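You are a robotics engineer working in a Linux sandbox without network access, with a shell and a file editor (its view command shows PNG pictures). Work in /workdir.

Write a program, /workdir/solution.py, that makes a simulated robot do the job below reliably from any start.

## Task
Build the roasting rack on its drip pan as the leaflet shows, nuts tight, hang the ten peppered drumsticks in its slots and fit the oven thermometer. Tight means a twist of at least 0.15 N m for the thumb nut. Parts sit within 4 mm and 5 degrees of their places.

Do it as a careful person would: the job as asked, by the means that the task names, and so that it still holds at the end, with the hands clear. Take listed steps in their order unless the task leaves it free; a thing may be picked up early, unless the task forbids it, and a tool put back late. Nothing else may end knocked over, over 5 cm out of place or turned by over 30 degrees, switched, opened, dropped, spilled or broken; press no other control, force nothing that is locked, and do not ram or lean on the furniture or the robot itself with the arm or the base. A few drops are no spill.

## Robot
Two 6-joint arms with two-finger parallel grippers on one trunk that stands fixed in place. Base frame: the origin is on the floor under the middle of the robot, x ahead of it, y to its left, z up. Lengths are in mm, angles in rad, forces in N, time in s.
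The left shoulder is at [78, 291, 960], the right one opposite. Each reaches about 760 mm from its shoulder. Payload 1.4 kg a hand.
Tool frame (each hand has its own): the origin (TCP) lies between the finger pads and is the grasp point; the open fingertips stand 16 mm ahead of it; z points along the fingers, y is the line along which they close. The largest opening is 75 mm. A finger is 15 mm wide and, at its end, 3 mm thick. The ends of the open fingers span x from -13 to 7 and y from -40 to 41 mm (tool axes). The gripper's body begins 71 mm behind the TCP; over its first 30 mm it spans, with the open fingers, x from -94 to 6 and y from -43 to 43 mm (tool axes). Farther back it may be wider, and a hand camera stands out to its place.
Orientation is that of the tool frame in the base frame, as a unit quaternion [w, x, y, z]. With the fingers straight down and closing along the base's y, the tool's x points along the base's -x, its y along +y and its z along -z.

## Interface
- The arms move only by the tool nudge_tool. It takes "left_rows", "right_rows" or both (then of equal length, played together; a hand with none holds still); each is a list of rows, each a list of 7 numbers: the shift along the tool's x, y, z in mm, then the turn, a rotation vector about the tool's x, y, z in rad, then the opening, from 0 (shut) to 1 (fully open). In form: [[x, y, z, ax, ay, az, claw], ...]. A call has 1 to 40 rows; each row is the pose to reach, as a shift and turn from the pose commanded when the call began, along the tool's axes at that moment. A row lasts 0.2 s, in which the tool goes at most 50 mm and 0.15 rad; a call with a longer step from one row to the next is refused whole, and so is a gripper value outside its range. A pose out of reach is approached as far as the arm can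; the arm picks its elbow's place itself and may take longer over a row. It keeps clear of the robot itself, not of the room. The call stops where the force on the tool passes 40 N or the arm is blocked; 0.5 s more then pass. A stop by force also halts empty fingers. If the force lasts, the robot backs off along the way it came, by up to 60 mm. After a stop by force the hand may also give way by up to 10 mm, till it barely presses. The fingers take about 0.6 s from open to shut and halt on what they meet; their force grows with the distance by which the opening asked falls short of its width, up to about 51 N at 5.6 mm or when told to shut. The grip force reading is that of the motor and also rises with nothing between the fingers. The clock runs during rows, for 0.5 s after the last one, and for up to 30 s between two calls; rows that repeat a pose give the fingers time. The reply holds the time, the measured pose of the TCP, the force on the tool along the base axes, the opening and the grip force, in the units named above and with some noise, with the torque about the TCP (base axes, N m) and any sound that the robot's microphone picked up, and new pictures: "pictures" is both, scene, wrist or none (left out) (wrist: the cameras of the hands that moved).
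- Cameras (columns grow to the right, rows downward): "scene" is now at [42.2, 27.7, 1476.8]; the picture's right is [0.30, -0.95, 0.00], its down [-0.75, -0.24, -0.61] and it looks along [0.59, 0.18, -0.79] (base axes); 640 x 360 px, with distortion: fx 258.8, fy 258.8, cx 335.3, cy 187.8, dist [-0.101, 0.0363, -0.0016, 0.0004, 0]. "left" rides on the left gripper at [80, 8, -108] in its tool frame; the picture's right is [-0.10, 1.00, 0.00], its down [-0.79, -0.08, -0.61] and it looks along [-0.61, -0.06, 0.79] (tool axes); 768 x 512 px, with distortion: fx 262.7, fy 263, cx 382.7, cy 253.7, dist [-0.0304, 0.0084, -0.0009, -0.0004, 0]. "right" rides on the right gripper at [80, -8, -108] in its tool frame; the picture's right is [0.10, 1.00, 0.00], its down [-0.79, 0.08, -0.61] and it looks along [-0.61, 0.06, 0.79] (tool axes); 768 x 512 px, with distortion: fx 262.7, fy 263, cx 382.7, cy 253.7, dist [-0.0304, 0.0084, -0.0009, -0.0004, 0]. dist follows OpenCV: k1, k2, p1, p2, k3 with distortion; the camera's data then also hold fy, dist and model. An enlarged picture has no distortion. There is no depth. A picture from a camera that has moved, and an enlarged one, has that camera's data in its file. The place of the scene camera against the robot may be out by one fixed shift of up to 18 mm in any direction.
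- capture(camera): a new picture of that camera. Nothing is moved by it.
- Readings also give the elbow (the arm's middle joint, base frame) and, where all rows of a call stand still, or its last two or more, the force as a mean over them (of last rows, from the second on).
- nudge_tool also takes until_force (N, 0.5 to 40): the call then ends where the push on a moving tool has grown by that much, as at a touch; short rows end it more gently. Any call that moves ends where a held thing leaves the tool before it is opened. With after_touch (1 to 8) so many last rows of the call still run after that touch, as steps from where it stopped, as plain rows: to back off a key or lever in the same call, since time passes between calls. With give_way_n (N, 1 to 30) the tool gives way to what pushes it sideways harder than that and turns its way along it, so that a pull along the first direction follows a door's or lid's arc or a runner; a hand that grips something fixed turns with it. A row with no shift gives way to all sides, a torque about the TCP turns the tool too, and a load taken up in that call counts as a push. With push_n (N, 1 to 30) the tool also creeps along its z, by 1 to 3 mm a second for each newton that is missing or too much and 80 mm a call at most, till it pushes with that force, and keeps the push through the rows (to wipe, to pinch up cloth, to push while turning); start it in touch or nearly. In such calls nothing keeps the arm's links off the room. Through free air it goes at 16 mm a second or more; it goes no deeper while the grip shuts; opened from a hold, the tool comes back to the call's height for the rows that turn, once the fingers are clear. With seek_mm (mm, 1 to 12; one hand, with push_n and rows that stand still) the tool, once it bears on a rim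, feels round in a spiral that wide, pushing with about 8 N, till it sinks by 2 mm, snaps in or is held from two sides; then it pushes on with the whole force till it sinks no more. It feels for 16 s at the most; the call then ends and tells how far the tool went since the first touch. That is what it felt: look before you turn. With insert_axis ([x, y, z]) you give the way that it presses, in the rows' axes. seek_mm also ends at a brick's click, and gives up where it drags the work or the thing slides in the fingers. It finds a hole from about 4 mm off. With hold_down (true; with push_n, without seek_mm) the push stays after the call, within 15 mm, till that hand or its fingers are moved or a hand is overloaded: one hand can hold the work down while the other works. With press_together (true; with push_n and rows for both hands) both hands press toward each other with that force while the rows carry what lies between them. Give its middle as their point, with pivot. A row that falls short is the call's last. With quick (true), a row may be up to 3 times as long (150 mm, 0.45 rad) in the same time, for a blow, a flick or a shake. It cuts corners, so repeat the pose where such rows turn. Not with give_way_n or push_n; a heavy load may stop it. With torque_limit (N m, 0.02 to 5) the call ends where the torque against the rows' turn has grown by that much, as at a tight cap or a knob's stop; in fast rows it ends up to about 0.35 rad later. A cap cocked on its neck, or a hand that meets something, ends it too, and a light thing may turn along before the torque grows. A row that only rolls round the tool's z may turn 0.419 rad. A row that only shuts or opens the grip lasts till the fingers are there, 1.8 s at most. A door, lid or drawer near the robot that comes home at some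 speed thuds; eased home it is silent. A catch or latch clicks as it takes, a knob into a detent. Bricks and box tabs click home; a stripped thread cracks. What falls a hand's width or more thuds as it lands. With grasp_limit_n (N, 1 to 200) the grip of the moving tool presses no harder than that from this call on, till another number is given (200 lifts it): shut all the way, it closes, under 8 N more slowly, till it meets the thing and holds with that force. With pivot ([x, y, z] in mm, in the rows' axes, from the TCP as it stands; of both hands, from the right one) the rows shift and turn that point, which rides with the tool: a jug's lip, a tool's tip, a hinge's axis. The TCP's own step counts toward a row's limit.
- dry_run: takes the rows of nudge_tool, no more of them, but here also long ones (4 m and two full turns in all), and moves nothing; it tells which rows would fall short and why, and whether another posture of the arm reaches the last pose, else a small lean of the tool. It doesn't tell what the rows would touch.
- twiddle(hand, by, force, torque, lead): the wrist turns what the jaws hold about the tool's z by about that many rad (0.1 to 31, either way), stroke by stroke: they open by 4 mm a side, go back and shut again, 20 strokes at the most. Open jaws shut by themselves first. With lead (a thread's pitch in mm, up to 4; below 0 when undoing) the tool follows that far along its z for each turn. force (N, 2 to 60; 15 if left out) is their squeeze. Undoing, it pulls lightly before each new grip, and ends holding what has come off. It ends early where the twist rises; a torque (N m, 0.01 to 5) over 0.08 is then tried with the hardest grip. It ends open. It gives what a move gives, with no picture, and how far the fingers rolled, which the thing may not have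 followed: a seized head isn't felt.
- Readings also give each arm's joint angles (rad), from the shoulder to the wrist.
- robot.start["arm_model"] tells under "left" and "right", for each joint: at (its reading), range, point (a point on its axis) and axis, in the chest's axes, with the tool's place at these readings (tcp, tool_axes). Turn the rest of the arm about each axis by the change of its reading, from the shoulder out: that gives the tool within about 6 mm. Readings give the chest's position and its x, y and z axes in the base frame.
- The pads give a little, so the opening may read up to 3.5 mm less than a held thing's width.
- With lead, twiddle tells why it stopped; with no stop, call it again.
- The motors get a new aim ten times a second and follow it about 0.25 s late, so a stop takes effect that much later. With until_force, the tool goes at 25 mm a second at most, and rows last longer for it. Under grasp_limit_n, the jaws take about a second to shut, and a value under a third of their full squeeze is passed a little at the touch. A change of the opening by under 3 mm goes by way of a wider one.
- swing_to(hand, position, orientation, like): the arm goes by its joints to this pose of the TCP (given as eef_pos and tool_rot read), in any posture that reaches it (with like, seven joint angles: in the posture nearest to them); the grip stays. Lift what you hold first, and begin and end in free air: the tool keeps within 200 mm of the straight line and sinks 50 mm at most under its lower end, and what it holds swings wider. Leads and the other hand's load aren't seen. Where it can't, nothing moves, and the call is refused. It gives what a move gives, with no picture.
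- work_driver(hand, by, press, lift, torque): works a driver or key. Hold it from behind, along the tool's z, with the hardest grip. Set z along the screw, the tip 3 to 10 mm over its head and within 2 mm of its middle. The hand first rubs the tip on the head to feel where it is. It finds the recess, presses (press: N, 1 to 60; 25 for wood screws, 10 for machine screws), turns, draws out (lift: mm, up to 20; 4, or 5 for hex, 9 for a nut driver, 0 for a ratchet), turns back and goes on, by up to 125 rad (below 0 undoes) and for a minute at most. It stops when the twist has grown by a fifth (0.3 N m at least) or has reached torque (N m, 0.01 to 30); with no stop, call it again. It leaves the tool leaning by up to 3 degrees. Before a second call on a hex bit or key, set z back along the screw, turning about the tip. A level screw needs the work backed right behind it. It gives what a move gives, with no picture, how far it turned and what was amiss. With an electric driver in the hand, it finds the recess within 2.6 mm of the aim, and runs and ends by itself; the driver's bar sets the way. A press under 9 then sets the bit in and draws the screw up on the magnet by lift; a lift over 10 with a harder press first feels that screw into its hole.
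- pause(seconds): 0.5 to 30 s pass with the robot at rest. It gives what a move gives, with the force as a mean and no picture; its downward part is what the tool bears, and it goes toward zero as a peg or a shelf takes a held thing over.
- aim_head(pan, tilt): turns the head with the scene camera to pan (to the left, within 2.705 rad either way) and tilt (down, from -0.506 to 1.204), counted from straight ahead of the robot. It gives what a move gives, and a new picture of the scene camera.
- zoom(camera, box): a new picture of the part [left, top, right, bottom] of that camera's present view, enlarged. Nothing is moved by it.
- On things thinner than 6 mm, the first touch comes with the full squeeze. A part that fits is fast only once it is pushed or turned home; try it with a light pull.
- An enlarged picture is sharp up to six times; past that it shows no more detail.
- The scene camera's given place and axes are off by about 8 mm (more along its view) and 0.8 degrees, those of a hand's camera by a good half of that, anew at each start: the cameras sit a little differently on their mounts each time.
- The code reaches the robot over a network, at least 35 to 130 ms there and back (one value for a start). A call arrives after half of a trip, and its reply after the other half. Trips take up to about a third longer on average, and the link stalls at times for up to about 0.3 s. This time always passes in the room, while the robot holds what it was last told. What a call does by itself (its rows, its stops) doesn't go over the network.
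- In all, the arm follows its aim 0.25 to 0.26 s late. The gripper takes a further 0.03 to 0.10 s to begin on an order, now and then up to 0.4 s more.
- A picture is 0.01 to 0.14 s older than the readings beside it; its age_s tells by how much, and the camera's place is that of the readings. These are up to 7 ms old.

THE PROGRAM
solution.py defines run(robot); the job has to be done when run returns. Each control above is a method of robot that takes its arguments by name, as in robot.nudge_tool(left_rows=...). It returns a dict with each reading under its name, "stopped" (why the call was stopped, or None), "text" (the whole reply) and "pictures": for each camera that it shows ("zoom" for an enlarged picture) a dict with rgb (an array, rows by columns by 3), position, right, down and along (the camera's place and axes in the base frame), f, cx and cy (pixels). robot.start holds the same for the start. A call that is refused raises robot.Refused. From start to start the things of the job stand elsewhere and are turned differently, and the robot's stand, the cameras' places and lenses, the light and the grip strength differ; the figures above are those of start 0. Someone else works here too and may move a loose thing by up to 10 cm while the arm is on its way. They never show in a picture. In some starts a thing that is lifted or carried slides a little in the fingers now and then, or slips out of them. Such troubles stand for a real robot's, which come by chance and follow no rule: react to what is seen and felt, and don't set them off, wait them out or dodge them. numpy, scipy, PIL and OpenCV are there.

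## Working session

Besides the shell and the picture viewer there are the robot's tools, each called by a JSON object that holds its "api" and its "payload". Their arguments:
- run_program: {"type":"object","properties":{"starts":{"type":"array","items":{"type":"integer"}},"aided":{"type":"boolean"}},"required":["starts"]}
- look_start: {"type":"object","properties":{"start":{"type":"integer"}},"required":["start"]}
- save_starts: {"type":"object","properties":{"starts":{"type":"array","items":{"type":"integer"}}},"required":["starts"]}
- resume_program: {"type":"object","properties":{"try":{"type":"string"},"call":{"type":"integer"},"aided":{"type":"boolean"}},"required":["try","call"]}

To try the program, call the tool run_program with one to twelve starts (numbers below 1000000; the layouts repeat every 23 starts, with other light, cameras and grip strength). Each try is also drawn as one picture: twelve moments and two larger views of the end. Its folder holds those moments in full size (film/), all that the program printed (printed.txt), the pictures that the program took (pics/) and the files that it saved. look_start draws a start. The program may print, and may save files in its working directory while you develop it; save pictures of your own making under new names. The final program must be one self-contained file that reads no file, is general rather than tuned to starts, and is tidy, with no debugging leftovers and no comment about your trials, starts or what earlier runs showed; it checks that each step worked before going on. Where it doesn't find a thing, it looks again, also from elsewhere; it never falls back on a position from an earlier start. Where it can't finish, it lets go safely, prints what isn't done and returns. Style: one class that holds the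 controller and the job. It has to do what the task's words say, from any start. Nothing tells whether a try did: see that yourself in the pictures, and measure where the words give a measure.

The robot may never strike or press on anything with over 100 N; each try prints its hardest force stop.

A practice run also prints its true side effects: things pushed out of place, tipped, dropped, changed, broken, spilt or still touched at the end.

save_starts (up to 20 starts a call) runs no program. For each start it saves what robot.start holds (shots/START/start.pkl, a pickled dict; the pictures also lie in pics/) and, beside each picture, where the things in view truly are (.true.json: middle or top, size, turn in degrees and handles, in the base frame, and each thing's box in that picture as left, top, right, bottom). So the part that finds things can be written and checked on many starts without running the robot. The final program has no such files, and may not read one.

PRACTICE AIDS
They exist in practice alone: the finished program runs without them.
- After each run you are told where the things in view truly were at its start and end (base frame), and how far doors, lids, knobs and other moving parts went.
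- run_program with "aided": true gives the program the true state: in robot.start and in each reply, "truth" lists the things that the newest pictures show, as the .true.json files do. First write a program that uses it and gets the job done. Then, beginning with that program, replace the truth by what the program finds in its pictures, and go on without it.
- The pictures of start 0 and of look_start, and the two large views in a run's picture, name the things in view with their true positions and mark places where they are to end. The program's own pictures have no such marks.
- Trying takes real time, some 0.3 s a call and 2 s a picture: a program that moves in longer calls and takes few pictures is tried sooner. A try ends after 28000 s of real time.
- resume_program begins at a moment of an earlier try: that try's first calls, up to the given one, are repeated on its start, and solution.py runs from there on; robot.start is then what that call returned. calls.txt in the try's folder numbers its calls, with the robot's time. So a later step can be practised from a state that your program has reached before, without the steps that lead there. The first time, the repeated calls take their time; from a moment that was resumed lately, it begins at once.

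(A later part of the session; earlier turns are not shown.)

```bash
cd /workdir/src; cat h_job.py z_run.py; cat ../dev/x11.py ../dev/load.py
```

```text
    # The job

    def get_ready(self):
        """Finds the kit and measures the errors of both arms."""
        self.parts, self.holders, self.obstacles = [], [], {}
        for hand in HANDS:
            pose = self.tool(hand)
            pose[2, 3] = max(pose[2, 3], 1005)
            self.slide(hand, pose, step=30)
        self.park()
        self.find_site()
        self.place_room()
        self.overview((PLATE, DRUMSTICK, LEG, POST, THERMOMETER))
        self.holders = [inverse(self.mat) @ leg.pose for leg in self.known(LEG) if leg.pose[2, 2] > 0.9]
        self.obstacles["unexplored"] = [block((-210, -600, 700), (600, 600, 920))]
        for hand in HANDS:
            self.calibrate(hand)
            self.park()
        del self.obstacles["unexplored"]
        self.place_room()

    def push_in(self, kind, goal):
        """Fits a leg, a nut or the thermometer, which go into their places from above."""
        hand, tool = self.bring(kind, goal)
        self.mate(hand, goal, tool)
        self.confirm(self.let_go(hand, goal, fitted=True), goal)

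    def fit_plate(self, goal):
        """Puts the plate over the four studs, with the head's camera watching it; where a stud stops it, it is tried elsewhere."""
        on_studs, misses = shifted(goal, STUD_LENGTH * UP), []
        hand, tool = self.bring(PLATE, goal)
        self.travel(hand, shifted(self.carrying(hand, on_studs, tool), 24 * UP))
        view = self.face(RACK)
        self.sight_plate(hand, view)
        for _ in range(25):
            aim = nudged(on_studs, best_guess(self.random, goal[:3, 3] - view.pose[:3, 3], HOLES, misses))
            for _ in range(4):
                tool = self.carrying(hand, aim, tool)
                self.settle(hand, shifted(tool, 5 * UP), 0, tries=1)
                holes = self.sight_plate(hand, view)
                if np.linalg.norm((holes - placed(aim, HOLES) - 5 * UP) * [1, 1, 0.2], axis=1).max() < 0.75:
                    break
            misses.append((holes - placed(on_studs, HOLES))[:, :2])
            self.plumb(hand, tool, 5, -10)
            if self.sight_plate(hand, view)[:, 2].max() < on_studs[2, 3] - 5:
                self.plumb(hand, tool, -10, -STUD_LENGTH - 6, step=4)
                self.confirm(self.let_go(hand, goal, fitted=True), goal)
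                self.forget(self.known(THERMOMETER))
                return
            self.plumb(hand, tool, -10, 14, step=5)
        raise Trouble("the plate does not go over the studs")

    def hang_drumstick(self, goal):
        """Gets a drumstick to hang straight, slides its shank into the slot from the side, and sets its knuckle down on the plate."""
        hand, tool = self.bring(DRUMSTICK, goal)
        arm, outward = self.arms[hand], np.array([0, np.sign(goal[1, 3]), 0])
        if np.linalg.norm(self.held(hand)[:3, 3] - goal[:3, 3]) < 35:
            tool = self.carrying(hand, goal, self.tool(hand))
        else:
            tool = self.straightened(hand, goal, tool)
            self.glide(hand, shifted(tool, 62 * outward + 10 * UP))
            if (tool @ arm.hold)[2, 2] < np.cos(8 * DEG):
                for squeeze in (LOOSE_SQUEEZE, LOOSE_SQUEEZE, DRUMSTICK.squeeze):
                    self.set_jaws(hand, 0, squeeze)
            tool = self.straightened(hand, goal, tool)
            self.slide(hand, shifted(tool, 36 * outward + 10 * UP), step=8)
        self.slide(hand, shifted(tool, 8 * UP), step=6)
        self.look(hand)
        # Let go, a drumstick that hangs askew slides toward its thick end; any drumstick tends to slide outward.
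        tool = shifted(tool, 20 * (tool @ arm.hold)[:3, 2] * [1, 1, 0] - 0.7 * outward)
        self.settle(hand, shifted(tool, 1.5 * UP), 1.0, [knuckle_of(arm.hold)], height=0.5)
        self.check_grip(hand)
        self.confirm(self.let_go(hand, frame(goal[:3, 3], spin(2, heading_of(tool))), fitted=True), goal)

    def done(self, kind, goal):
        part = self.occupant(kind, goal)
        return part is not None and (kind is not NUT or part.tight)

    def fit(self, kind, goal):
        """Does one step of the leaflet."""
        if kind in (PLATE, DRUMSTICK, THERMOMETER) and self.missing(kind):
            self.reclaim(kind, goal)
        if not self.occupant(kind, goal):
            self.find((NUT, THERMOMETER) if kind is NUT else (kind,))
            if kind is PLATE:
                self.fit_plate(goal)
            elif kind is DRUMSTICK:
                self.hang_drumstick(goal)
            else:
                self.push_in(kind, shifted(goal, THREAD_LENGTH * UP) if kind is NUT else goal)
        if kind is NUT:
            self.tighten(self.occupant(NUT, goal), goal)

    def inspect(self):
        """Looks over the finished rack; a part that is not in its place goes off the record of what is done."""
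        for kind, goal in STEPS[len(CORNERS):]:
            self.confirm(self.occupant(kind, goal), goal)
        self.park()

    def insist(self, step, *arguments):
        """Does a step, and after a trouble clears the hands and does it again."""
        for arm in self.arms.values():
            arm.spurned = []
        for attempts_left in reversed(range(ATTEMPTS)):
            try:
                return step(*arguments)
            except self.troubles:
                self.recover()
                if not attempts_left:
                    raise

    def complete(self):
        for kind, goal in STEPS:
            if not self.done(kind, goal):
                self.insist(self.fit, kind, goal)

    def work(self):
        try:
            self.insist(self.get_ready)
            self.complete()
            for _ in range(ATTEMPTS):
                with suppress(*self.troubles):
                    self.inspect()
                    print("The rack is built, with its nuts tight, the drumsticks hung and the thermometer fitted.")
                    return
                self.complete()
            raise Trouble("the rack does not pass its last inspection")
        except self.troubles as trouble:
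            left = [kind.name for kind, goal in STEPS if not self.done(kind, goal)]
            print("Stopped, since %s. Not done: %s." % (trouble, ", ".join("%d %s" % (left.count(name), name) for name in dict.fromkeys(left))))


def run(robot):
    RackBuilder(robot).work()
def experiment(s):
    s.say('layout',s.layout()); s.cap=3700
    fit=s.fit; made=set()
    def fit_with_checkpoints(kind,goal):
        name={'nut':'plate','drumstick':'nuts','thermometer':'hung'}.get(kind.name)
        if name and name not in made: made.add(name); s.__dict__.pop('fit'); s.checkpoint(name); s.fit=fit_with_checkpoints
        fit(kind,goal)
    s.fit=fit_with_checkpoints
    try: s.work()
    finally:
        s.cap=1e9; s.face(RACK); s.say('FINAL',s.true('drum'),s.true('therm'),s.true('nut'),s.true('leg'),s.true('plate')); print([k.name for k,g in STEPS if not s.done(k,g)])
import glob,pickle,sys,json,time
sys.path.insert(0,'/workdir/dev')
from mont import mont
_src=''.join(open(f).read() for f in sorted(glob.glob('/workdir/src/[a-y]_*.py')))
exec(compile(_src,'src','exec'))
np.set_printoptions(precision=2,suppress=True,linewidth=170)
def truth0(s):
    return json.load(open(f'/workdir/shots/{s}/pics/000_scene.true.json'))['things']
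def dots(view,X,k=1,col=(0,255,0),im=None,r=6):
    im=cv2.resize(view.image,None,fx=k,fy=k,interpolation=cv2.INTER_CUBIC) if im is None else im
    for u in (project(view,np.asarray(X)[:,:3])+0.5)*k-0.5:
        if np.abs(u).max()<5000: cv2.circle(im,(int(round(u[0]*8)),int(round(u[1]*8))),r,col,-1,cv2.LINE_AA,3)
    return im
class Fake:
    def __init__(s,start): s.start=start; s.next=None
    def __getattr__(s,n):
        if n.startswith('__'): raise AttributeError(n)
        return lambda **k:s.next
def V(run,n):
    d=pickle.load(open(glob.glob(f'/workdir/runs/{run}/v/{n:04d}.pkl')[0],'rb')); im=np.ascontiguousarray(cv2.imdecode(d['png'],1)[...,::-1])
    v=make_view(dict(rgb=im,f=d['focal'],cx=d['centre'][0]+0.5,cy=d['centre'][1]+0.5),d['pose'],d.get('gains',1.0))
    v.__dict__.update({k:d[k] for k in d if k in('cam','tag','tool','width','t','hold','parts','extra','gains')}); v.n=n
    if d['mask'] is not None: v.mask=cv2.imdecode(d['mask'],0)
    return v
def VS(run,tag=None):
    out=[]
    for f in sorted(glob.glob(f'/workdir/runs/{run}/v/*.pkl')):
        d=pickle.load(open(f,'rb'))
        if tag is None or tag in d['tag']: out.append((int(f[-8:-4]),d['cam'],d['tag'],round(d['focal'])))
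    return out
def CP(run,name):
    import base64,zlib
    b=RackBuilder.__new__(RackBuilder); b.__dict__.update(pickle.loads(zlib.decompress(base64.b64decode(open(glob.glob(f'/workdir/runs/{run}/cp_{name}.txt')[0]).read()))))
    for p in getattr(b,'parts',[]): p.kind=globals()[p.kind.upper()]
    return b
def label(v,im=None):
    im=(v.image if im is None else im).copy(); cv2.putText(im,'%d %s'%(v.n,v.tag),(30,22),0,0.7,(0,255,0),2); return im
def outline_on(v,kind,pose,im,col=(0,255,0),k=1):
    return dots(v,edges_at(pose,kind.outline(placed(inverse(pose),[v.pose[:3,3]])[0],2.5)),k,col,im,r=6)
def drawn(v):
    im=v.image.copy()
    for name,p in v.parts: outline_on(v,globals()[name.upper()],p,im)
    if getattr(v,'hold',None): outline_on(v,globals()[v.hold[0].upper()],v.tool@v.hold[1],im,(0,255,255))
    for name,p in getattr(v,'extra',[]):
        if name.startswith('mouth'):
            k=globals()[name[6:].upper()]; m=shifted(p,k.depth*UP); dots(v,edges_at(m,k.mouth(placed(inverse(m),[v.pose[:3,3]])[0],1.5)),1,(255,0,255),im); continue
        outline_on(v,globals()[name.upper()],p,im,(255,0,255))
    return label(v,im)
def PICS(run):
    import os
    from PIL import Image
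    d=f'/workdir/runs/{run}/'; fs=sorted((f for f in os.listdir(d+'pics') if f.endswith('.png') and not f.startswith('000')),key=lambda f:int(f.split('_')[0]))
    calls=[l.split() for l in open(d+'calls.txt') if l.split()[-1] in('aim_head','zoom','capture')]
    assert len(fs)==len(calls),(len(fs),len(calls))
    idx={int(c[0]):f for c,f in zip(calls,fs)}
    def get(n):
        p=json.load(open(d+'pics/'+idx[n][:-4]+'.json')); p['rgb']=np.array(Image.open(d+'pics/'+idx[n]).convert('RGB')); return p
    return idx,get
```

```bash
cd /workdir/dev; cat dbg.py; cat mk.py ed.py; cat mock.py
```

```text
import pickle, base64, zlib, time, traceback, os
np.set_printoptions(precision=1,suppress=True,linewidth=170)
LAY={0: [440, 495, 635, -286], 1: [440, 395, 609, -346], 2: [440, 495, 635, -196], 3: [440, 395, 619, -311], 4: [440, 445, 530, -255], 5: [490, 495, 289, -444], 6: [390, 395, 541, -346], 7: [390, 495, 269, -222], 8: [490, 395, 669, -457], 9: [490, 395, 657, -372], 10: [490, 345, 781, -470], 11: [490, 345, 324, -424], 12: [490, 295, 326, -383], 13: [490, 395, 496, -505], 14: [440, 345, 269, -382], 15: [490, 295, 571, -380], 16: [490, 345, 766, -437], 17: [490, 395, 683, -329], 18: [390, 445, 606, -130], 19: [490, 345, 670, -356], 20: [440, 395, 568, -503], 21: [490, 395, 338, -317], 22: [390, 445, 557, -348]}
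LAST=['']
def _logged(f):
    def g(*a,**k):
        r=f(*a,**k); LAST[0]='%d %.2f'%(r.hits,r.share); return r
    return g
fit_edges=_logged(fit_edges); refit=_logged(refit)
class TimeUp(BaseException): pass
class Debug(RackBuilder):
    cap=1e9; keeping=True
    def layout(s):
        k=np.array([v for nm in('plate','therm') for v in ([t['centre'] for t in s.truth if nm in t['name']]+[[np.nan]*3])[0][:2]])
        n=min(LAY,key=lambda n:np.nansum(np.abs(k-LAY[n]))); return n if np.nansum(np.abs(k-LAY[n]))<6 else -1
    def __init__(s,robot):
        s.n=0; s.t=0; s.tag=''; s.pending=[]; s.logf=open('log.txt','w'); os.makedirs('v',exist_ok=True); s.truth={}; s.true_pan=None
        if robot.start['t']<1:
            RackBuilder.__init__(s,robot)
            for t in s.truth:
                if 'plate' in t['name']: s.true_pan=np.array([t['centre'][0],t['centre'][1]-365,0])
        s.robot=robot; s.troubles=(Trouble,robot.Refused)
        for st in RESUME:
            st=pickle.loads(zlib.decompress(base64.b64decode(st)))
            if all(np.linalg.norm(st['arms'][h].read[:3,3]-robot.start[h+'_eef_pos'])<1.5 for h in HANDS) and abs(st['t']-robot.start['t'])<60:
                s.__dict__.update(st); s.note(robot.start); s.say('resumed at',s.n)
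                for p in s.parts: p.kind=globals()[p.kind.upper()]
                break
        else:
            assert not RESUME or robot.start['t']<1,'no state'
    def say(s,*a):
        print('[%d %.0fs]'%(s.n,s.t),*a,file=s.logf,flush=True)
    def note(s,r):
        s.t=r.get('t',s.t)
        if r.get('truth'): s.truth=r['truth']
        return RackBuilder.note(s,r)
    def call(s,control,**k):
        s.flush()
        if s.t>s.cap: raise TimeUp
        try: r=RackBuilder.call(s,control,**k)
        except s.robot.Refused as e: s.say('  REFUSED',control,str(e)[:200]); raise
        s.n+=1
        extra=[l[:230] for l in r['text'].split('\n') if l and not l.startswith(('t:','left_','right_','chest','head','left joints allow','right joints allow','picture','Picture'))]
        if control not in('capture','zoom','aim_head') and (r.get('stopped') or extra): s.say('  !',control,extra or r.get('stopped'))
        return r
    def keep(s,v,cam):
        if s.keeping: s.pending.append((v,cam,s.n,s.tag))
        return v
    def flush(s):
        for v,cam,n,tag in s.pending:
            d=dict(png=cv2.imencode('.jpg',v.image[...,::-1],[1,95])[1],focal=v.focal,centre=v.centre,pose=v.pose,cam=cam,tag=tag,t=s.t,gains=s.gains[cam],mask=None if v.mask is None else cv2.imencode('.png',v.mask)[1])
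            if cam in HANDS: a=s.arms[cam]; d.update(tool=s.tool(cam),width=a.width,hold=None if a.part is None else (a.part.kind.name,inverse(s.tool(cam))@s.held(cam)))
            d['parts']=[(p.kind.name,p.pose) for p in s.parts if p.pose is not None]; d['extra']=getattr(v,'extra',[])
            pickle.dump(d,open('v/%04d.pkl'%n,'wb'))
        s.pending=[]
    def mark(s,kind,pose):
        if s.pending: s.pending[-1][0].extra=getattr(s.pending[-1][0],'extra',[])+[(kind.name,pose)]
    def picture(s,c): return s.keep(RackBuilder.picture(s,c),c)
    def enlarged(s,c,*a,**k): return s.keep(RackBuilder.enlarged(s,c,*a,**k),c)
    def panorama(s,*a,**k): return s.keep(RackBuilder.panorama(s,*a,**k),'scene')
    def desc(s,k,p): return '%s t%.0f y%.0f'%(middle_of(k,p).round(1),np.arccos(np.clip(p[2,2],-1,1))/DEG,np.arctan2(p[1,2],p[0,2])/DEG)
    def hl(s,T): return 'h%d l%d r%d'%(heading_of(T)/DEG,np.arctan2(-T[2,0],-T[2,2])/DEG,np.arcsin(T[2,1])/DEG)
    def overview(s,kinds):
        RackBuilder.overview(s,kinds)
        for k in kinds: s.say('stock',k.name,' '.join(s.desc(k,p.pose) for p in s.known(k)))
    def take_stock(s,view,kind,spots):
        m=s.missing(kind); RackBuilder.take_stock(s,view,kind,spots)
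        if m!=s.missing(kind) and view.image.shape[1]==768: s.say('  hand found',kind.name,s.desc(kind,s.parts[-1].pose))
    def balance(s,c,v): RackBuilder.balance(s,c,v); s.say('gains',c,(s.gains[c]*100).round())
    def follow_pan(s,m): RackBuilder.follow_pan(s,m); p=inverse(s.mat); s.say('PAN',m[:2,3],'%.2f'%(turn_of(m[:3,:3])[2]/DEG),'total',p[:2,3],'%.2f'%(turn_of(p[:3,:3])[2]/DEG))
    def face(s,p): return s.keep(RackBuilder.face(s,p),'scene')
    def reclaim(s,k,g): s.say('  reclaim?'); RackBuilder.reclaim(s,k,g)
    def aim_hand(s,p,*a):
        h=RackBuilder.aim_hand(s,p,*a); s.say('  aim_hand',np.round(p),h); return h
    def fit(s,kind,place):
        s.tag=kind.name; s.say('STEP',kind.name,place[:3,3]); RackBuilder.fit(s,kind,place)
    def pick_up(s,move):
        part=move.part
        s.say('PICK',move.hand,part.kind.name,s.desc(part.kind,part.pose),'at',move.height,'d%.0f'%np.linalg.norm(placed(part.pose,[move.height*UP])[0]-move.tool[:3,3]),s.hl(move.tool),'->',move.place[:3,3].round(),'t%d'%(np.arccos(np.clip(move.place[2,2],-1,1))/DEG),s.hl(move.end))
        r=RackBuilder.pick_up(s,move); s.rep(move.hand,'  picked %s'%r); return r
    def close_look(s,hand,part):
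        r=RackBuilder.close_look(s,hand,part); s.say('  close',r,s.desc(part.kind,part.pose)); return r
    def check_hold(s,hand,*a,**k):
        h=inverse(s.tool(hand))@s.held(hand); v=RackBuilder.check_hold(s,hand,*a,**k); p=s.arms[hand].hold; d=difference(p,h); kind=s.arms[hand].part.kind
        s.mark(kind,s.tool(hand)@p); s.say('  hold',LAST[0],d[:3],d[3:]/DEG,'w',s.arms[hand].width,'tilt %.1f'%(np.arccos(np.clip((s.tool(hand)@p)[2,2],-1,1))/DEG)); return v
    def straightened(s,hand,goal,tool):
        r=RackBuilder.straightened(s,hand,goal,tool); s.say('  straight',s.hl(tool),'->',s.hl(r),'askew %.1f'%(np.arccos(min(1,(r@s.arms[hand].hold)[2,2]))/DEG),'kn',knuckle_of(s.arms[hand].hold)); return r
    def plumb(s,hand,tool,a,b,*r,**k):
        A=s.arms[hand]; pt=A.hold[:,3]; p0=((s.tool(hand)-tool)@pt)[:3]
        RackBuilder.plumb(s,hand,tool,a,b,*r,**k)
        if b<a: s.say('  plumb %.0f>%.0f'%(a,b),'aim',(tool@pt)[:2],'from',p0,'to',((s.tool(hand)-tool)@pt)[:3],'F',A.force.round())
    def sight_mouth(s,hand,view,place):
        p=RackBuilder.sight_mouth(s,hand,view,place); s.say('  mouth',LAST[0],(p-place)[:3,3])
        if s.pending: s.pending[-1][0].extra=[('mouth '+s.arms[hand].part.kind.name,p)]
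        return p
    def true(s,name,near=None):
        out=[(placed(s.mat,[np.array(t['centre'])-s.true_pan])[0].round(1).tolist(),t['yaw'],t['tilt']) for t in s.truth if name in t['name']] if s.true_pan is not None else []
        return out if near is None else sorted(out,key=lambda o:np.linalg.norm(o[0]-near))[:1]
    def sight_plate(s,hand,view):
        pose=s.held(hand); r=RackBuilder.sight_plate(s,hand,view); p=s.held(hand); d=difference(p,pose); s.mark(PLATE,p)
        s.say('  plate',LAST[0],p[:3,3],(turn_of(p[:3,:3])/DEG*100).round()/100,'moved',d[:3],d[3:]/DEG,'top %.1f'%(r[:,2].max()-923)); return r
    def sight_fitted(s,part,camera,view):
        f=RackBuilder.sight_fitted(s,part,camera,view); s.mark(part.kind,f.pose); d=difference(f.pose,part.pose)
        s.say('  fitted',part.kind.name,camera,'%.2f'%f.score,f.pose[:3,3],'off',d[:3],d[3:]/DEG,'TRUE',s.true(part.kind.name,part.pose[:3,3])); return f
    def learn_errors(s,hand,slopes,fit):
        T=s.tool(hand); RackBuilder.learn_errors(s,hand,slopes,fit); d=difference(s.tool(hand),T)
        s.say('  look',hand,fit.hits,'%.2f'%fit.share,d[:3],d[3:]/DEG)
    def look(s,hand,*a,**k):
        v=RackBuilder.look(s,hand,*a,**k)
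        if not v.matched: s.say('  look',hand,'UNMATCHED')
        return v
    def settle(s,hand,goal,tol,tips=((0,0,10),),**k):
        n=s.n; RackBuilder.settle(s,hand,goal,tol,tips,**k)
        if tol and s.n-n>1: s.say('  settle',s.n-n,(placed(s.tool(hand),tips)-placed(goal,tips))[0])
    def recover(s):
        tb=traceback.format_exc().split('\n'); s.say('RECOVER',tb[-2],[l.split(', in ')[-1] for l in tb if ', in ' in l]); RackBuilder.recover(s)
    def stroke_plan(s,nut,seat):
        p=RackBuilder.stroke_plan(s,nut,seat); s.say('  strokes',p.hand,'lean %d from %d span %d'%(p.lean/DEG,p.first/DEG,(p.first-p.last)/DEG)); return p
    def run_down(s,plan,nut):
        s.rounds=[]; z=nut.pose[2,3]
        try: RackBuilder.run_down(s,plan,nut)
        finally: s.say('  run %.1f>%.1f'%(z,nut.pose[2,3]),' | '.join(s.rounds[::2]),'BACK',' | '.join(s.rounds[1::2][-2:]))
    def test_stroke(s,plan,idle=None):
        s.rounds=[]; r=RackBuilder.test_stroke(s,plan,idle); s.say('  test','idle' if idle is None else (r[-1]-idle[len(r)-1]).round(2),' | '.join(s.rounds[:-1])); return r
    def go_round(s,plan,start,end,step,**k):
        RackBuilder.go_round(s,plan,start,end,step,**k); a=s.arms[plan.hand]; tool=s.tool(plan.hand)
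        aside=np.linalg.norm((tool - nut_holds(plan.seat, heading_of(tool), plan.lean))[:2] @ [-2, 0, 9, 1])
        s.rounds.append('T%d l%.0f a%.0f w%.0f'%(a.torque[2]*100,(heading_of(tool)-end+np.pi)%(2*np.pi)/DEG-180,aside,a.width))
    def rep(s,hand,tag,goal=None):
        a=s.arms[hand]; T=s.tool(hand); d=None if goal is None else difference(T,goal)
        s.say(tag,hand,T[:3,3],*(() if goal is None else ('off',d[:3],d[3:]/DEG)),'F',a.force,'w',a.width)
    def checkpoint(s,name):
        s.call('pause',seconds=0.5)
        st={k:v for k,v in s.__dict__.items() if k not in('robot','logf','pending','truth','troubles','cap')}
        for p in s.parts: p.kind=p.kind.name
        blob=pickle.dumps(st)
        for p in s.parts: p.kind=globals()[p.kind.upper()]
        open('cp_%s.txt'%name,'w').write(base64.b64encode(zlib.compress(blob)).decode()); s.say('CHECKPOINT',name,s.n)
    def steps(s,steps):
        for kind,place in steps:
            if not s.done(kind,place): s.insist(s.fit,kind,place)
def run(robot):
    t0=time.time(); s=Debug(robot)
    try: experiment(s)
    except TimeUp: s.say('TIME UP')
    except Exception:
        s.say(traceback.format_exc()); print(traceback.format_exc()[-300:])
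    s.flush(); s.say('END real %.0f cpu %.0f'%(time.time()-t0,time.process_time()))
import sys,glob
src=''.join(open(f).read() for f in sorted(glob.glob('/workdir/src/[a-y]_*.py')))
if len(sys.argv)==1: out=src+open('/workdir/src/z_run.py').read()
else:
    st=[open(f).read() for p in sys.argv[2:] for f in glob.glob('/workdir/runs/'+p)]
    out=src+'RESUME=%r\n'%st+open('/workdir/dev/dbg.py').read()+open('/workdir/dev/'+sys.argv[1]).read()
compile(out,'solution.py','exec'); open('/workdir/solution.py','w').write(out)
import time; print(time.strftime('%H:%M'),len(out.split('\n')),'lines')
def sub(f,a,b,cnt=1):
    f='/workdir/src/'+f if '/' not in f else f
    s=open(f).read(); assert a in s,(f,a); open(f,'w').write(s.replace(a,b) if cnt==0 else s.replace(a,b,cnt))
def swap(f,start,end,new):
    f='/workdir/src/'+f if '/' not in f else f
    s=open(f).read(); i=s.index(start); j=s.index(end,i+1) if end else len(s); open(f,'w').write(s[:i]+new+s[j:])
from load import *
def desc(p): return '%s t%d y%d'%(middle_of(p.kind,p.pose).round().astype(int),np.arccos(np.clip(p.pose[2,2],-1,1))/DEG,np.arctan2(p.pose[1,2],p.pose[0,2])/DEG)
def hl(T): return 'h%d l%d r%d'%(heading_of(T)/DEG,np.arctan2(-T[2,0],-T[2,2])/DEG,np.arcsin(T[2,1])/DEG)
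PANS={0:(440,130),1:(440,30),2:(440,130),3:(440,30),4:(440,80),5:(490,130),6:(390,30),7:(390,130),8:(490,30),9:(490,30),10:(490,-20),11:(490,-20),12:(490,-70),13:(490,30),14:(440,-20),15:(490,-70),16:(490,-20),17:(490,30),18:(390,80),19:(490,-20)}
class MockRobot:
    class Refused(Exception): pass
    def __init__(s):
        s.start=pickle.load(open('/workdir/shots/0/start.pkl','rb')); s.t=0; s.n=0; s.w={h:75. for h in HANDS}; s.between={h:0 for h in HANDS}; s.seated=lambda:False
        s.pose={h:frame(s.start[h+'_eef_pos'],Rotation.from_quat(np.roll(s.start[h+'_tool_rot'],-1)).as_matrix()) for h in HANDS}
    def reply(s):
        r=dict(t=s.t,stopped=None,text=''); s.n+=1
        for h in HANDS:
            r.update({h+'_eef_pos':s.pose[h][:3,3],h+'_tool_rot':np.roll(Rotation.from_matrix(s.pose[h][:3,:3]).as_quat(),1),h+'_gripper_width':s.w[h],h+'_ft_force':[0,0,0],h+'_wrist_torque':[0,0,0.5*(20<s.w[h]<25)]})
        return r
    def nudge_tool(s,**k):
        json.dumps(k)
        for h in HANDS:
            rows=k.get(h+'_rows')
            if rows:
                rows=np.array(rows); assert len(rows)<=40 and np.isfinite(rows).all()
                w=max(rows[-1,6]*75,s.between[h]); s.t+=0.2*len(rows)+0.6+0.8*(abs(w-s.w[h])>1)
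                s.pose[h]=s.pose[h]@frame(rows[-1,:3],turn(rows[-1,3:6])); s.w[h]=w
        r=s.reply()
        if 'torque_limit' in k and s.seated(): r['stopped']='torque'
        return r
    def pause(s,seconds): s.t+=seconds; return s.reply()
    def swing_to(s,**k): json.dumps(k); return s.reply()
import load;  load.friction_play=lambda t:0*t; load.load_lead=lambda j,l:0*j
THERM={4:(90,-335,772,90,-100),6:(175,-354,762,90,59),0:(185.3,-417.4,753,162,179),1:(201.5,-374.4,761.8,89,4),2:(174.6,-346.4,767.9,65,-140),3:(145.2,-340.8,777.7,64,179),7:(-82.3,-356.9,772.8,73,0),11:(-195.3,-416.7,762,93,-156),12:(-151.3,-283.5,771.7,91,69),14:(-144,-364,777.7,64,-8),16:(303,-428,763,73,-13),18:(191.9,-188.4,761.9,92,137)}
LEAF={0:(231,-28,8),1:(275,-4,-2.5),3:(231,-52,-1),5:(235,0,-4),6:(247,-60,3.5),7:(231,-28,-2.5),9:(267,-64,11),11:(267,0,-16),12:(223,-68,-1),14:(275,-36,-1),16:(243,-32,8),18:(207,4,2)}
def leaf(v): x,y,a=LEAF.get(v.n,(225,-30,0)); return frame((x,y,742),spin(2,a*DEG)@spin(1,-60*DEG))
load.find_leaflet=leaf
class Mock(RackBuilder):
    quiet=False
    def __init__(s,n,nuts=()):
        RackBuilder.__init__(s,MockRobot()); s.n=n; s.nuts=nuts; s.pics=0; s.picks={}
        for a in s.arms.values(): a.errors[18:24]=0
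    def say(s,*a):
        if not s.quiet: print('   [%ds]'%s.robot.t,*a)
    def find_site(s): s.pics+=1; s.site=frame((*PANS[s.n],0)); s.leaflet=leaf(s)
    def balance(s,*a): pass
    def face(s,p): s.pics+=1; return Record(pose=frame((-400,0,1480)))
    def sight_mouth(s,h,v,p): s.pics+=1; return p
    def calibrate(s,h): pass
    def look(s,h,*a,**k): s.pics+=1
    def survey(s,p): s.pics+=2; return Record()
    def sight_plate(s,h,v): s.pics+=1; p=s.held(h); return placed(p,HOLES*np.sign(p[0,0]))
    def sight_fitted(s,part,c,v): s.pics+=1; return Record(score=1,pose=part.pose)
    def close_look(s,h,p,*a,**k): s.pics+=2; return True
    def check_hold(s,*a,**k): s.pics+=2; return Record(pose=s.camera(a[0]))
    def tighten(s,nut,goal):
        t=s.robot.t; p=s.stroke_plan(nut,goal)
        RackBuilder.tighten(s,nut,goal); s.say('   strokes',p.hand,'lean %d from %d span %d'%(p.lean/DEG,p.first/DEG,(p.first-p.last)/DEG),'%ds'%(s.robot.t-t))
    def reclaim(s,*a): s.pics+=3
    def recover(s):
        import traceback; s.say('RECOVER',traceback.format_exc().split('\n')[-2],[l.split(', in ')[-1] for l in traceback.format_exc().split('\n') if ', in ' in l]); RackBuilder.recover(s)
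    def overview(s,kinds):
        def add(k,p): s.parts.append(Record(kind=k,pose=p,fitted=False,tight=False,allowance=0))
        if PLATE in kinds:
            add(PLATE,frame((0,365,764.5))); add(POST,frame((116,-367,750)))
            for x in(-35,30):
                for y in(-335,-400): add(LEG,frame((x,y,750)))
            for x in(-141,-65,-3,73,134):
                for k in(-1,1): add(DRUMSTICK,posed(DRUMSTICK,np.array([x,k*232,768.5]),spin(2,-k*np.pi/2)@spin(1,93*DEG)))
        if THERMOMETER in kinds and s.missing(THERMOMETER):
            t=[t for t in truth0(s.n) if 'therm' in t['name']][0]; A=spin(2,(t['yaw']+180)*DEG)@spin(1,t['tilt']*DEG)
            q=THERM.get(s.n)
            add(THERMOMETER,posed(THERMOMETER,np.array(q[:3]),spin(2,q[4]*DEG)@spin(1,q[3]*DEG)) if q else frame(np.array(t['centre'])-[*PANS[s.n],0]-40*A[:,2],A))
        if NUT in kinds and s.missing(NUT):
            rs=np.random.default_rng(s.n); nuts=list(s.nuts)
            for p in pickle.load(open('/workdir/dev/nuts.pkl','rb')).get(s.n,[]) if not nuts else (): add(NUT,p)
            while s.missing(NUT):
                x,y,t,yaw=nuts.pop() if nuts else (rs.uniform(-190,200),rs.uniform(-500,-295),rs.choice([0,0,90,90,180]),rs.uniform(0,360))
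                g=750 if abs(x)<170 and abs(y)<440 else 740
                if s.nuts or distances(np.array([[x,y,g+10.]]),s.boxes(skip=('ground',)))[0]>25: add(NUT,posed(NUT,np.array([x,y,g+{0:10,180:5,90:12}[t]]),spin(2,yaw*DEG)@spin(1,t*DEG)))
    def pick_up(s,move):
        s.robot.between[move.hand]=move.width-1; part=move.part; s.picks[part.kind.name]=s.picks.get(part.kind.name,0)+1
        if part.kind.name in SHOW: s.say('pick',move.hand,part.kind.name,desc(part),'at',move.height,hl(move.tool),'->',(move.place[:3,3]).round(),'t%d'%(np.arccos(move.place[2,2])/DEG),hl(move.end))
        return RackBuilder.pick_up(s,move)
    def draw_back(s,h): s.robot.between[h]=23 if s.parts and any(p.kind is NUT and p.fitted and not p.tight for p in s.parts) else 0; RackBuilder.draw_back(s,h)
    def test_stroke(s,plan,*a): s.robot.between[plan.hand]=23; return RackBuilder.test_stroke(s,plan,*a)
SHOW=('nut','drumstick','thermometer')
NUTS={1:[(82,-337,0,0),(136,-315,0,0),(-19,-474,0,0),(-85,-493,0,0)],5:[(-141,-326,0,0),(68,-303,0,0),(-57,-443,0,0),(206,-374,180,0)],7:[(183,-331,0,0),(90,-476,0,0),(-20,-486,0,0),(-181,-415,90,180)],
      10:[(-42,-491,0,0),(-176,-448,0,0),(190,-420,0,0),(85,-395,0,0)],16:[(79,-320,0,0),(-129,-481,0,0),(64,-458,0,0),(-2,-399,0,0)],18:[(132,-307,0,0),(134,-444,0,0),(-121,-408,0,0),(0,-445,0,0)]}
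if __name__=='__main__':
  for n in map(int,sys.argv[1:]):
    t=time.time(); b=Mock(n,NUTS.get(n,())); print(n,PANS[n])
    b.work()
    print('   sim %ds calls %d pics %d cpu %ds'%(b.robot.t,b.robot.n,b.pics,time.time()-t),b.picks,flush=True)
```

```bash
cd /workdir; ls runs | tr '\n' ' '; df -h . | tail -1; for s in 51 56 58 50; do echo == $s; grep -v "^ *[0-9.]* look\|hold \|mouth" runs/020_start$s/printed.txt | head -12 | cut -c1-260; done
```

```text
002_start1 003_start0 004_start0 005_start0 005_start1 006_start0 006_start1 006_start2 006_start3 007_start1 007_start10 007_start16 007_start18 007_start5 007_start7 008_start1 009_start1 010_start1 010_start10 010_start12 010_start3 010_start4 010_start5 010_start6 010_start7 010_start9 011_start0 011_start1 011_start10 011_start12 011_start13 011_start2 011_start4 011_start5 011_start6 011_start7 012_start1 013_start1 014_start23 014_start24 014_start26 014_start28 014_start29 014_start30 014_start32 014_start34 014_start35 014_start37 014_start39 014_start41 015_start1 015_start2 015_start3 016_start1 016_start2 016_start3 017_start23 017_start24 017_start27 017_start28 017_start30 017_start31 017_start32 017_start33 017_start35 017_start39 017_start40 017_start41 018_start20 018_start21 018_start22 018_start48 018_start49 018_start52 018_start54 018_start57 018_start59 018_start60 018_start61 018_start65 019_start16 020_start46 020_start50 020_start51 020_start53 020_start55 020_start56 020_start58 020_start62 020_start63 020_start64 020_start77 020_start88 /dev/vda        252G   11G   71G  13% /
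== 51
Stopped, since the fingers miss a nut. Not done: 4 nut, 10 drumstick, 1 thermometer.
['nut', 'nut', 'nut', 'nut', 'drumstick', 'drumstick', 'drumstick', 'drumstick', 'drumstick', 'drumstick', 'drumstick', 'drumstick', 'drumstick', 'drumstick', 'thermometer']
== 56
Stopped, since no leg is in sight. Not done: 1 leg, 1 plate, 4 nut, 10 drumstick, 1 thermometer.
['leg', 'plate', 'nut', 'nut', 'nut', 'nut', 'drumstick', 'drumstick', 'drumstick', 'drumstick', 'drumstick', 'drumstick', 'drumstick', 'drumstick', 'drumstick', 'drumstick', 'thermometer']
== 58
Stopped, since a leg is no longer where it was. Not done: 4 leg, 1 plate, 4 nut, 10 drumstick, 1 thermometer.
['leg', 'leg', 'leg', 'leg', 'plate', 'nut', 'nut', 'nut', 'nut', 'drumstick', 'drumstick', 'drumstick', 'drumstick', 'drumstick', 'drumstick', 'drumstick', 'drumstick', 'drumstick', 'drumstick', 'thermometer']
== 50
Stopped, since the right arm was stopped: it cannot get there. Not done: 1 nut, 10 drumstick, 1 thermometer.
['nut', 'drumstick', 'drumstick', 'drumstick', 'drumstick', 'drumstick', 'drumstick', 'drumstick', 'drumstick', 'drumstick', 'drumstick', 'thermometer']
```

```bash
cd /workdir; for s in 51 56 58; do echo == $s; grep -E "stock|STEP|PICK|picked|RECOVER|close|PAN|hand found|fitted|!" runs/020_start$s/log.txt | head -40 | cut -c1-230; done
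```

```text
== 51
[16 13s] stock plate [  1.4 365.5 763.9] t0 y-167
[16 13s] stock drumstick [-140.  -231.8  768.3] t93 y88 [ -62.4 -231.9  768.3] t93 y94 [  -3.  -231.9  768.3] t93 y87 [-142.6  231.3  768.3] t93 y-86 [-63.7 231.4 768.3] t93 y-93 [ 75.4 231.5 768.3] t93 y-94 [  74.5 -232.   768.3]
[16 13s] stock leg [  30.8 -399.8  897.8] t0 y-141 [ -34.1 -399.7  897.7] t0 y137 [  30.9 -334.7  897.8] t0 y-28 [ -34.3 -334.9  897.9] t0 y-93
[16 13s] stock post [ 116.5 -366.3  817.9] t0 y118
[16 13s] stock thermometer [-199.8 -573.   746.9] t179 y-139
[42 88s] STEP leg [143.  45. 754.]
[42 88s] PICK right leg [  30.8 -399.8  897.8] t0 y-141 at 115.0 d6 h0 l20 r0 -> [-143.  -45.  754.] t0 h90 l20 r0
[45 92s]   close True [  30.2 -399.7  898.2] t0 y111
[49 101s]   picked True right [  28.8 -399.1  941.2] F [ 0.2  0.2 -3.7] w 11.2
[63 126s] PICK left leg [-143.  -45.  902.] t0 y0 at 100.0 d11 h-90 l40 r0 -> [143.  45. 754.] t0 h0 l40 r0
[67 137s]   close True [-143.1  -44.9  901.9] t0 y-176
[71 146s]   picked True left [-141.1  -35.5  933.7] F [ 0.   0.8 -3.3] w 11.2
[92 183s]   fitted leg scene 0.37 [142.9  45.  754.2] off [-0.1 -0.   0.2] [ 0.  -0.   0.2] TRUE [([143.0, 45.0, 837.0], 90.0, 0)]
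[92 183s] STEP leg [143. -45. 754.]
[92 183s] PICK right leg [ -34.1 -399.7  897.7] t0 y137 at 115.0 d6 h-1 l20 r0 -> [-143.  -45.  754.] t0 h90 l20 r0
[95 188s]   close True [ -34.8 -399.9  898.9] t0 y101
[100 200s]   picked True right [ -38.7 -399.4  939.8] F [ 0.7 -0.2 -3.6] w 11.2
[119 236s] PICK left leg [-143.  -45.  902.] t0 y0 at 85.0 d11 h-90 l40 r0 -> [143. -45. 754.] t0 h0 l40 r0
[123 247s]   close True [-143.   -44.2  902.1] t0 y-143
[127 256s]   picked True left [-143.6  -37.1  919.9] F [-0.5 -0.2 -3.6] w 11.2
[131 261s] RECOVER <run_path>.Trouble: a pose is out of the left arm's reach ['insist', 'fit_with_checkpoints', 'fit', 'fit', 'push_in', 'mate', 'glide', 'travel']
[173 341s] STEP leg [143. -45. 754.]
[173 341s] PICK left leg [-143.   -44.2  902.1] t0 y-143 at 85.0 d11 h-91 l39 r0 -> [143. -45. 754.] t0 h0 l40 r0
[176 348s]   close True [-142.8  -43.6  902.4] t0 y-88
[181 360s]   picked True left [-144.6  -38.   922.3] F [ 2.4  0.  -4.5] w 11.2
[232 456s]   fitted leg scene 0.31 [143.3 -44.6 754. ] off [0.3 0.4 0. ] [ 0.1 -0.   0.4] TRUE [([143.0, -45.0, 837.0], 90.0, 0)]
[232 456s] STEP leg [-143.   45.  754.]
[232 456s] PICK right leg [  30.9 -334.7  897.8] t0 y-28 at 115.0 d6 h1 l29 r0 -> [-143.   45.  754.] t0 h90 l29 r0
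[235 462s]   close True [  30.3 -334.7  898.3] t0 y80
[241 476s] RECOVER <run_path>.Trouble: a leg slipped out of the fingers ['insist', 'fit_with_checkpoints', 'fit', 'fit', 'push_in', 'bring', 'pick_up', 'pick_up', 'check_grip']
[246 485s] STEP leg [-143.   45.  754.]
[257 486s] stock leg [ -34.3 -334.9  897.9] t0 y-93
[257 486s] PICK right leg [ -34.3 -334.9  897.9] t0 y-93 at 115.0 d6 h89 l30 r0 -> [-143.   45.  754.] t0 h90 l29 r0
[260 497s]   close True [ -34.9 -335.8  898.5] t0 y-129
[264 507s]   picked True right [ -35.4 -338.6  940.9] F [ 0.9 -0.7 -3.1] w 11.2
[287 549s]   fitted leg scene 0.37 [-143.6   45.   754. ] off [-0.6  0.   0. ] [-0. -0. -0.] TRUE [([-143.0, 45.0, 837.0], -91.0, 0)]
[287 549s] STEP leg [-143.  -45.  754.]
[298 551s] stock leg 
[302 562s]   hand found leg [ 119.9 -588.6  745.9] t90 y112
[302 562s] PICK right leg [ 119.9 -588.6  745.9] t90 y112 at 100.0 d11 h-68 l50 r0 -> [-143.  -45.  754.] t0 h180 l-40 r0
== 56
[16 14s] stock plate [  1.2 364.7 763.8] t0 y45
[16 14s] stock drumstick [ -62.7 -231.8  768.3] t93 y94 [  -3.3 -231.8  768.3] t93 y87 [-142.6  231.2  768.3] t93 y-86 [-140.3 -231.8  768.3] t93 y88 [  74.  -231.7  768.3] t93 y93 [-63.8 231.4 768.3] t93 y-93 [ -1.8 231.7 768.2] 
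[16 14s] stock leg [ -34.3 -399.7  897.8] t0 y38 [  30.8 -399.8  898. ] t0 y42 [ -24.3 -410.1  897.7] t0 y129 [  31.1 -335.   897.8] t0 y89
[16 14s] stock post [ 115.8 -367.1  817.9] t0 y128
[16 14s] stock thermometer [ 292.2 -449.5  747. ] t180 y115
[42 92s] STEP leg [143.  45. 754.]
[42 92s] PICK right leg [  31.1 -335.   897.8] t0 y89 at 85.0 d11 h0 l49 r0 -> [143.  45. 754.] t0 h0 l50 r0
[47 98s]   close True [  34.1 -336.3  898.2] t1 y93
[53 112s]   picked True right [  34.2 -332.6  927.7] F [ 0.2 -0.4 -3.9] w 10.9
[194 354s]   fitted leg scene 0.32 [142.7  45.1 754. ] off [-0.3  0.1 -0. ] [ 0.1 -0.   0.1] TRUE [([142.0, 44.0, 837.0], -90.0, 0)]
[194 354s] STEP leg [143. -45. 754.]
[194 354s] PICK right leg [  30.8 -399.8  898. ] t0 y42 at 100.0 d11 h-98 l40 r0 -> [143. -45. 754.] t0 h0 l40 r0
[197 359s]   close True [  30.5 -398.7  898.1] t0 y112
[202 371s]   picked True right [  35.1 -393.6  929.8] F [-6.3  1.4 -2.9] w 11.2
[224 408s]   fitted leg scene 0.40 [142.9 -45.8 753.8] off [-0.1 -0.8 -0.2] [-0.2  0.  -0.5] TRUE [([142.0, -46.0, 837.0], 0.0, 0)]
[224 408s] STEP leg [-143.   45.  754.]
[224 408s] RECOVER <run_path>.Trouble: no leg is within reach ['insist', 'fit_with_checkpoints', 'fit', 'fit', 'push_in', 'bring', 'next_move', 'clearing_move']
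[226 410s] STEP leg [-143.   45.  754.]
[237 412s] stock leg [340.6 204.3 746.1] t90 y-167
[237 412s] RECOVER <run_path>.Trouble: no leg is within reach ['insist', 'fit_with_checkpoints', 'fit', 'fit', 'push_in', 'bring', 'next_move', 'clearing_move']
[239 416s] STEP leg [-143.   45.  754.]
[250 418s] stock leg [304.  196.4 746.2] t90 y-168
[250 418s] RECOVER <run_path>.Trouble: no leg is within reach ['insist', 'fit_with_checkpoints', 'fit', 'fit', 'push_in', 'bring', 'next_move', 'clearing_move']
[252 422s] STEP leg [-143.   45.  754.]
[263 423s] stock leg [285.7 191.8 746. ] t90 y-167
[263 423s] RECOVER <run_path>.Trouble: no leg is within reach ['insist', 'fit_with_checkpoints', 'fit', 'fit', 'push_in', 'bring', 'next_move', 'clearing_move']
[265 428s] STEP leg [-143.   45.  754.]
[276 429s] stock leg 
[289 461s]   hand found leg [ 170.4 -567.   887.7] t1 y17
[289 461s] PICK right leg [ -14.2 -554.7  887.5] t0 y-28 at 115.0 d6 h-14 l19 r0 -> [-143.   45.  754.] t0 h90 l20 r0
[294 467s] RECOVER <run_path>.Trouble: a leg is no longer where it was ['insist', 'fit_with_checkpoints', 'fit', 'fit', 'push_in', 'bring', 'pick_up', 'pick_up', 'close_look', 'close_look']
[297 473s] STEP leg [-143.   45.  754.]
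[308 474s] stock leg [ 170.4 -567.   887.7] t1 y17
[308 474s] PICK right leg [ 170.4 -567.   887.7] t1 y17 at 85.0 d11 h16 l59 r0 -> [-143.   45.  754.] t0 h90 l59 r0
[313 484s] RECOVER <run_path>.Trouble: a leg is no longer where it was ['insist', 'fit_with_checkpoints', 'fit', 'fit', 'push_in', 'bring', 'pick_up', 'pick_up', 'close_look', 'close_look']
[316 490s] STEP leg [-143.   45.  754.]
[327 492s] stock leg 
[389 647s] RECOVER <run_path>.Trouble: no leg is in sight ['insist', 'fit_with_checkpoints', 'fit', 'fit', 'push_in', 'bring', 'next_move']
[392 652s] STEP leg [-143.   45.  754.]
[403 654s] stock leg [ -33.2 -334.5  897.8] t0 y106
== 58
[16 15s] stock plate [  1.3 365.2 763.8] t0 y138
[16 15s] stock drumstick [ -62.7 -231.8  768.3] t93 y94 [-140.2 -232.2  768.3] t93 y88 [  -3.3 -231.9  768.3] t93 y87 [-142.6  231.7  768.3] t93 y-86 [  74.3 -231.9  768.3] t93 y94 [-63.7 231.7 768.3] t93 y-93 [ 133.8 -231.8  768.
[16 15s] stock leg [  31.1 -400.2  897.8] t0 y52 [ -33.7 -400.5  897.7] t0 y83
[16 15s] stock post [ 116.1 -367.5  817.9] t0 y94
[16 15s] stock thermometer [-151.6 -282.3  771.8] t91 y69
[42 93s] STEP leg [143.  45. 754.]
[53 94s] stock leg [  31.1 -400.2  897.8] t0 y52 [ -33.7 -400.5  897.7] t0 y83 [  31.2 -335.1  897.8] t0 y87 [332.5 147.1 746.2] t90 y-176
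[53 94s] PICK right leg [ -33.7 -400.5  897.7] t0 y83 at 85.0 d11 h0 l49 r0 -> [143.  45. 754.] t0 h0 l50 r0
[56 100s]   close True [ -35.8 -400.4  898. ] t0 y23
[60 110s]   picked True right [ -42.5 -399.7  916.1] F [-1.2  1.  -4.5] w 11.3
[64 116s] PAN [-1.6  0.8] 1.30 total [-1.6  0.8] 1.30
[67 118s] PAN [8.3 0.1] 0.51 total [6.8 1.1] 1.81
[67 118s] RECOVER <run_path>.Trouble: the pan has been pushed ['insist', 'fit_with_checkpoints', 'fit', 'fit', 'push_in', 'mate', 'check_hold', 'check_hold', 'look', 'look', 'look', 'look', 'survey']
[71 124s] PAN [-6.7 -1.8] -1.16 total [ 0.2 -1. ] 0.65
[91 151s] STEP leg [143.  45. 754.]
[91 151s] PICK right leg [ -40.5 -399.1  898. ] t0 y22 at 85.0 d11 h0 l49 r0 -> [143.  45. 754.] t0 h0 l50 r0
[96 156s] RECOVER <run_path>.Trouble: a leg is no longer where it was ['insist', 'fit_with_checkpoints', 'fit', 'fit', 'push_in', 'bring', 'pick_up', 'pick_up', 'close_look', 'close_look']
[99 162s] STEP leg [143.  45. 754.]
[110 164s] stock leg [  26.4 -399.6  897.8] t0 y51 [  27.2 -334.4  897.8] t0 y86 [334.  144.2 746.2] t90 y-177 [ -94.2 -426.6  755.5] t90 y-17
[110 164s] PICK right leg [  27.2 -334.4  897.8] t0 y86 at 85.0 d11 h-4 l50 r0 -> [143.  45. 754.] t0 h0 l50 r0
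[115 174s]   close True [  32.9 -328.8  899.4] t0 y133
[120 187s] RECOVER <run_path>.Trouble: the fingers shut to 0.0 mm on a leg ['insist', 'fit_with_checkpoints', 'fit', 'fit', 'push_in', 'bring', 'pick_up', 'pick_up']
[125 195s] STEP leg [143.  45. 754.]
[136 196s] stock leg [  26.4 -399.6  897.8] t0 y51 [334.  144.2 746.2] t90 y-177 [ -94.2 -426.6  755.5] t90 y-17
[136 196s] PICK right leg [  26.4 -399.6  897.8] t0 y51 at 85.0 d11 h-89 l50 r0 -> [143.  45. 754.] t0 h0 l50 r0
[141 208s] RECOVER <run_path>.Trouble: a leg is no longer where it was ['insist', 'fit_with_checkpoints', 'fit', 'fit', 'push_in', 'bring', 'pick_up', 'pick_up', 'close_look', 'close_look']
[144 214s] STEP leg [143.  45. 754.]
[155 216s] stock leg [334.  144.2 746.2] t90 y-177 [ -94.2 -426.6  755.5] t90 y-17 [ 189.1 -454.7  746. ] t90 y-36
[155 216s] PICK right leg [ -94.2 -426.6  755.5] t90 y-17 at 85.0 d11 h-16 l-20 r0 -> [143.  45. 754.] t0 h0 l70 r0
[160 226s]   close True [ -81.7 -413.8  755.7] t91 y-15
[160 226s]   picked False right [-140.1 -400.5  807.2] F [-4.9  2.3  0.2] w 28.1
[160 226s] PICK right leg [ -81.7 -413.8  755.7] t91 y-15 at 85.0 d11 h-14 l-20 r0 -> [143.  45. 754.] t0 h0 l70 r0
[165 230s] RECOVER <run_path>.Trouble: a leg is no longer where it was ['insist', 'fit_with_checkpoints', 'fit', 'fit', 'push_in', 'bring', 'pick_up', 'pick_up', 'close_look', 'close_look']
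[168 236s] STEP leg [143.  45. 754.]
[179 237s] stock leg [334.  144.2 746.2] t90 y-177 [ 189.1 -454.7  746. ] t90 y-36 [-119.8 -418.1  755.6] t90 y-17
[179 237s] PICK right leg [-119.8 -418.1  755.6] t90 y-17 at 85.0 d11 h-16 l-19 r0 -> [143.  45. 754.] t0 h0 l70 r0
[184 247s] RECOVER <run_path>.Trouble: a leg is no longer where it was ['insist', 'fit_with_checkpoints', 'fit', 'fit', 'push_in', 'bring', 'pick_up', 'pick_up', 'close_look', 'close_look']
[187 252s] STEP leg [143.  45. 754.]
[198 254s] stock leg [334.  144.2 746.2] t90 y-177 [ 189.1 -454.7  746. ] t90 y-36
[198 254s] RECOVER <run_path>.Trouble: no leg is within reach ['insist', 'fit_with_checkpoints', 'fit', 'fit', 'push_in', 'bring', 'next_move', 'clearing_move']
```

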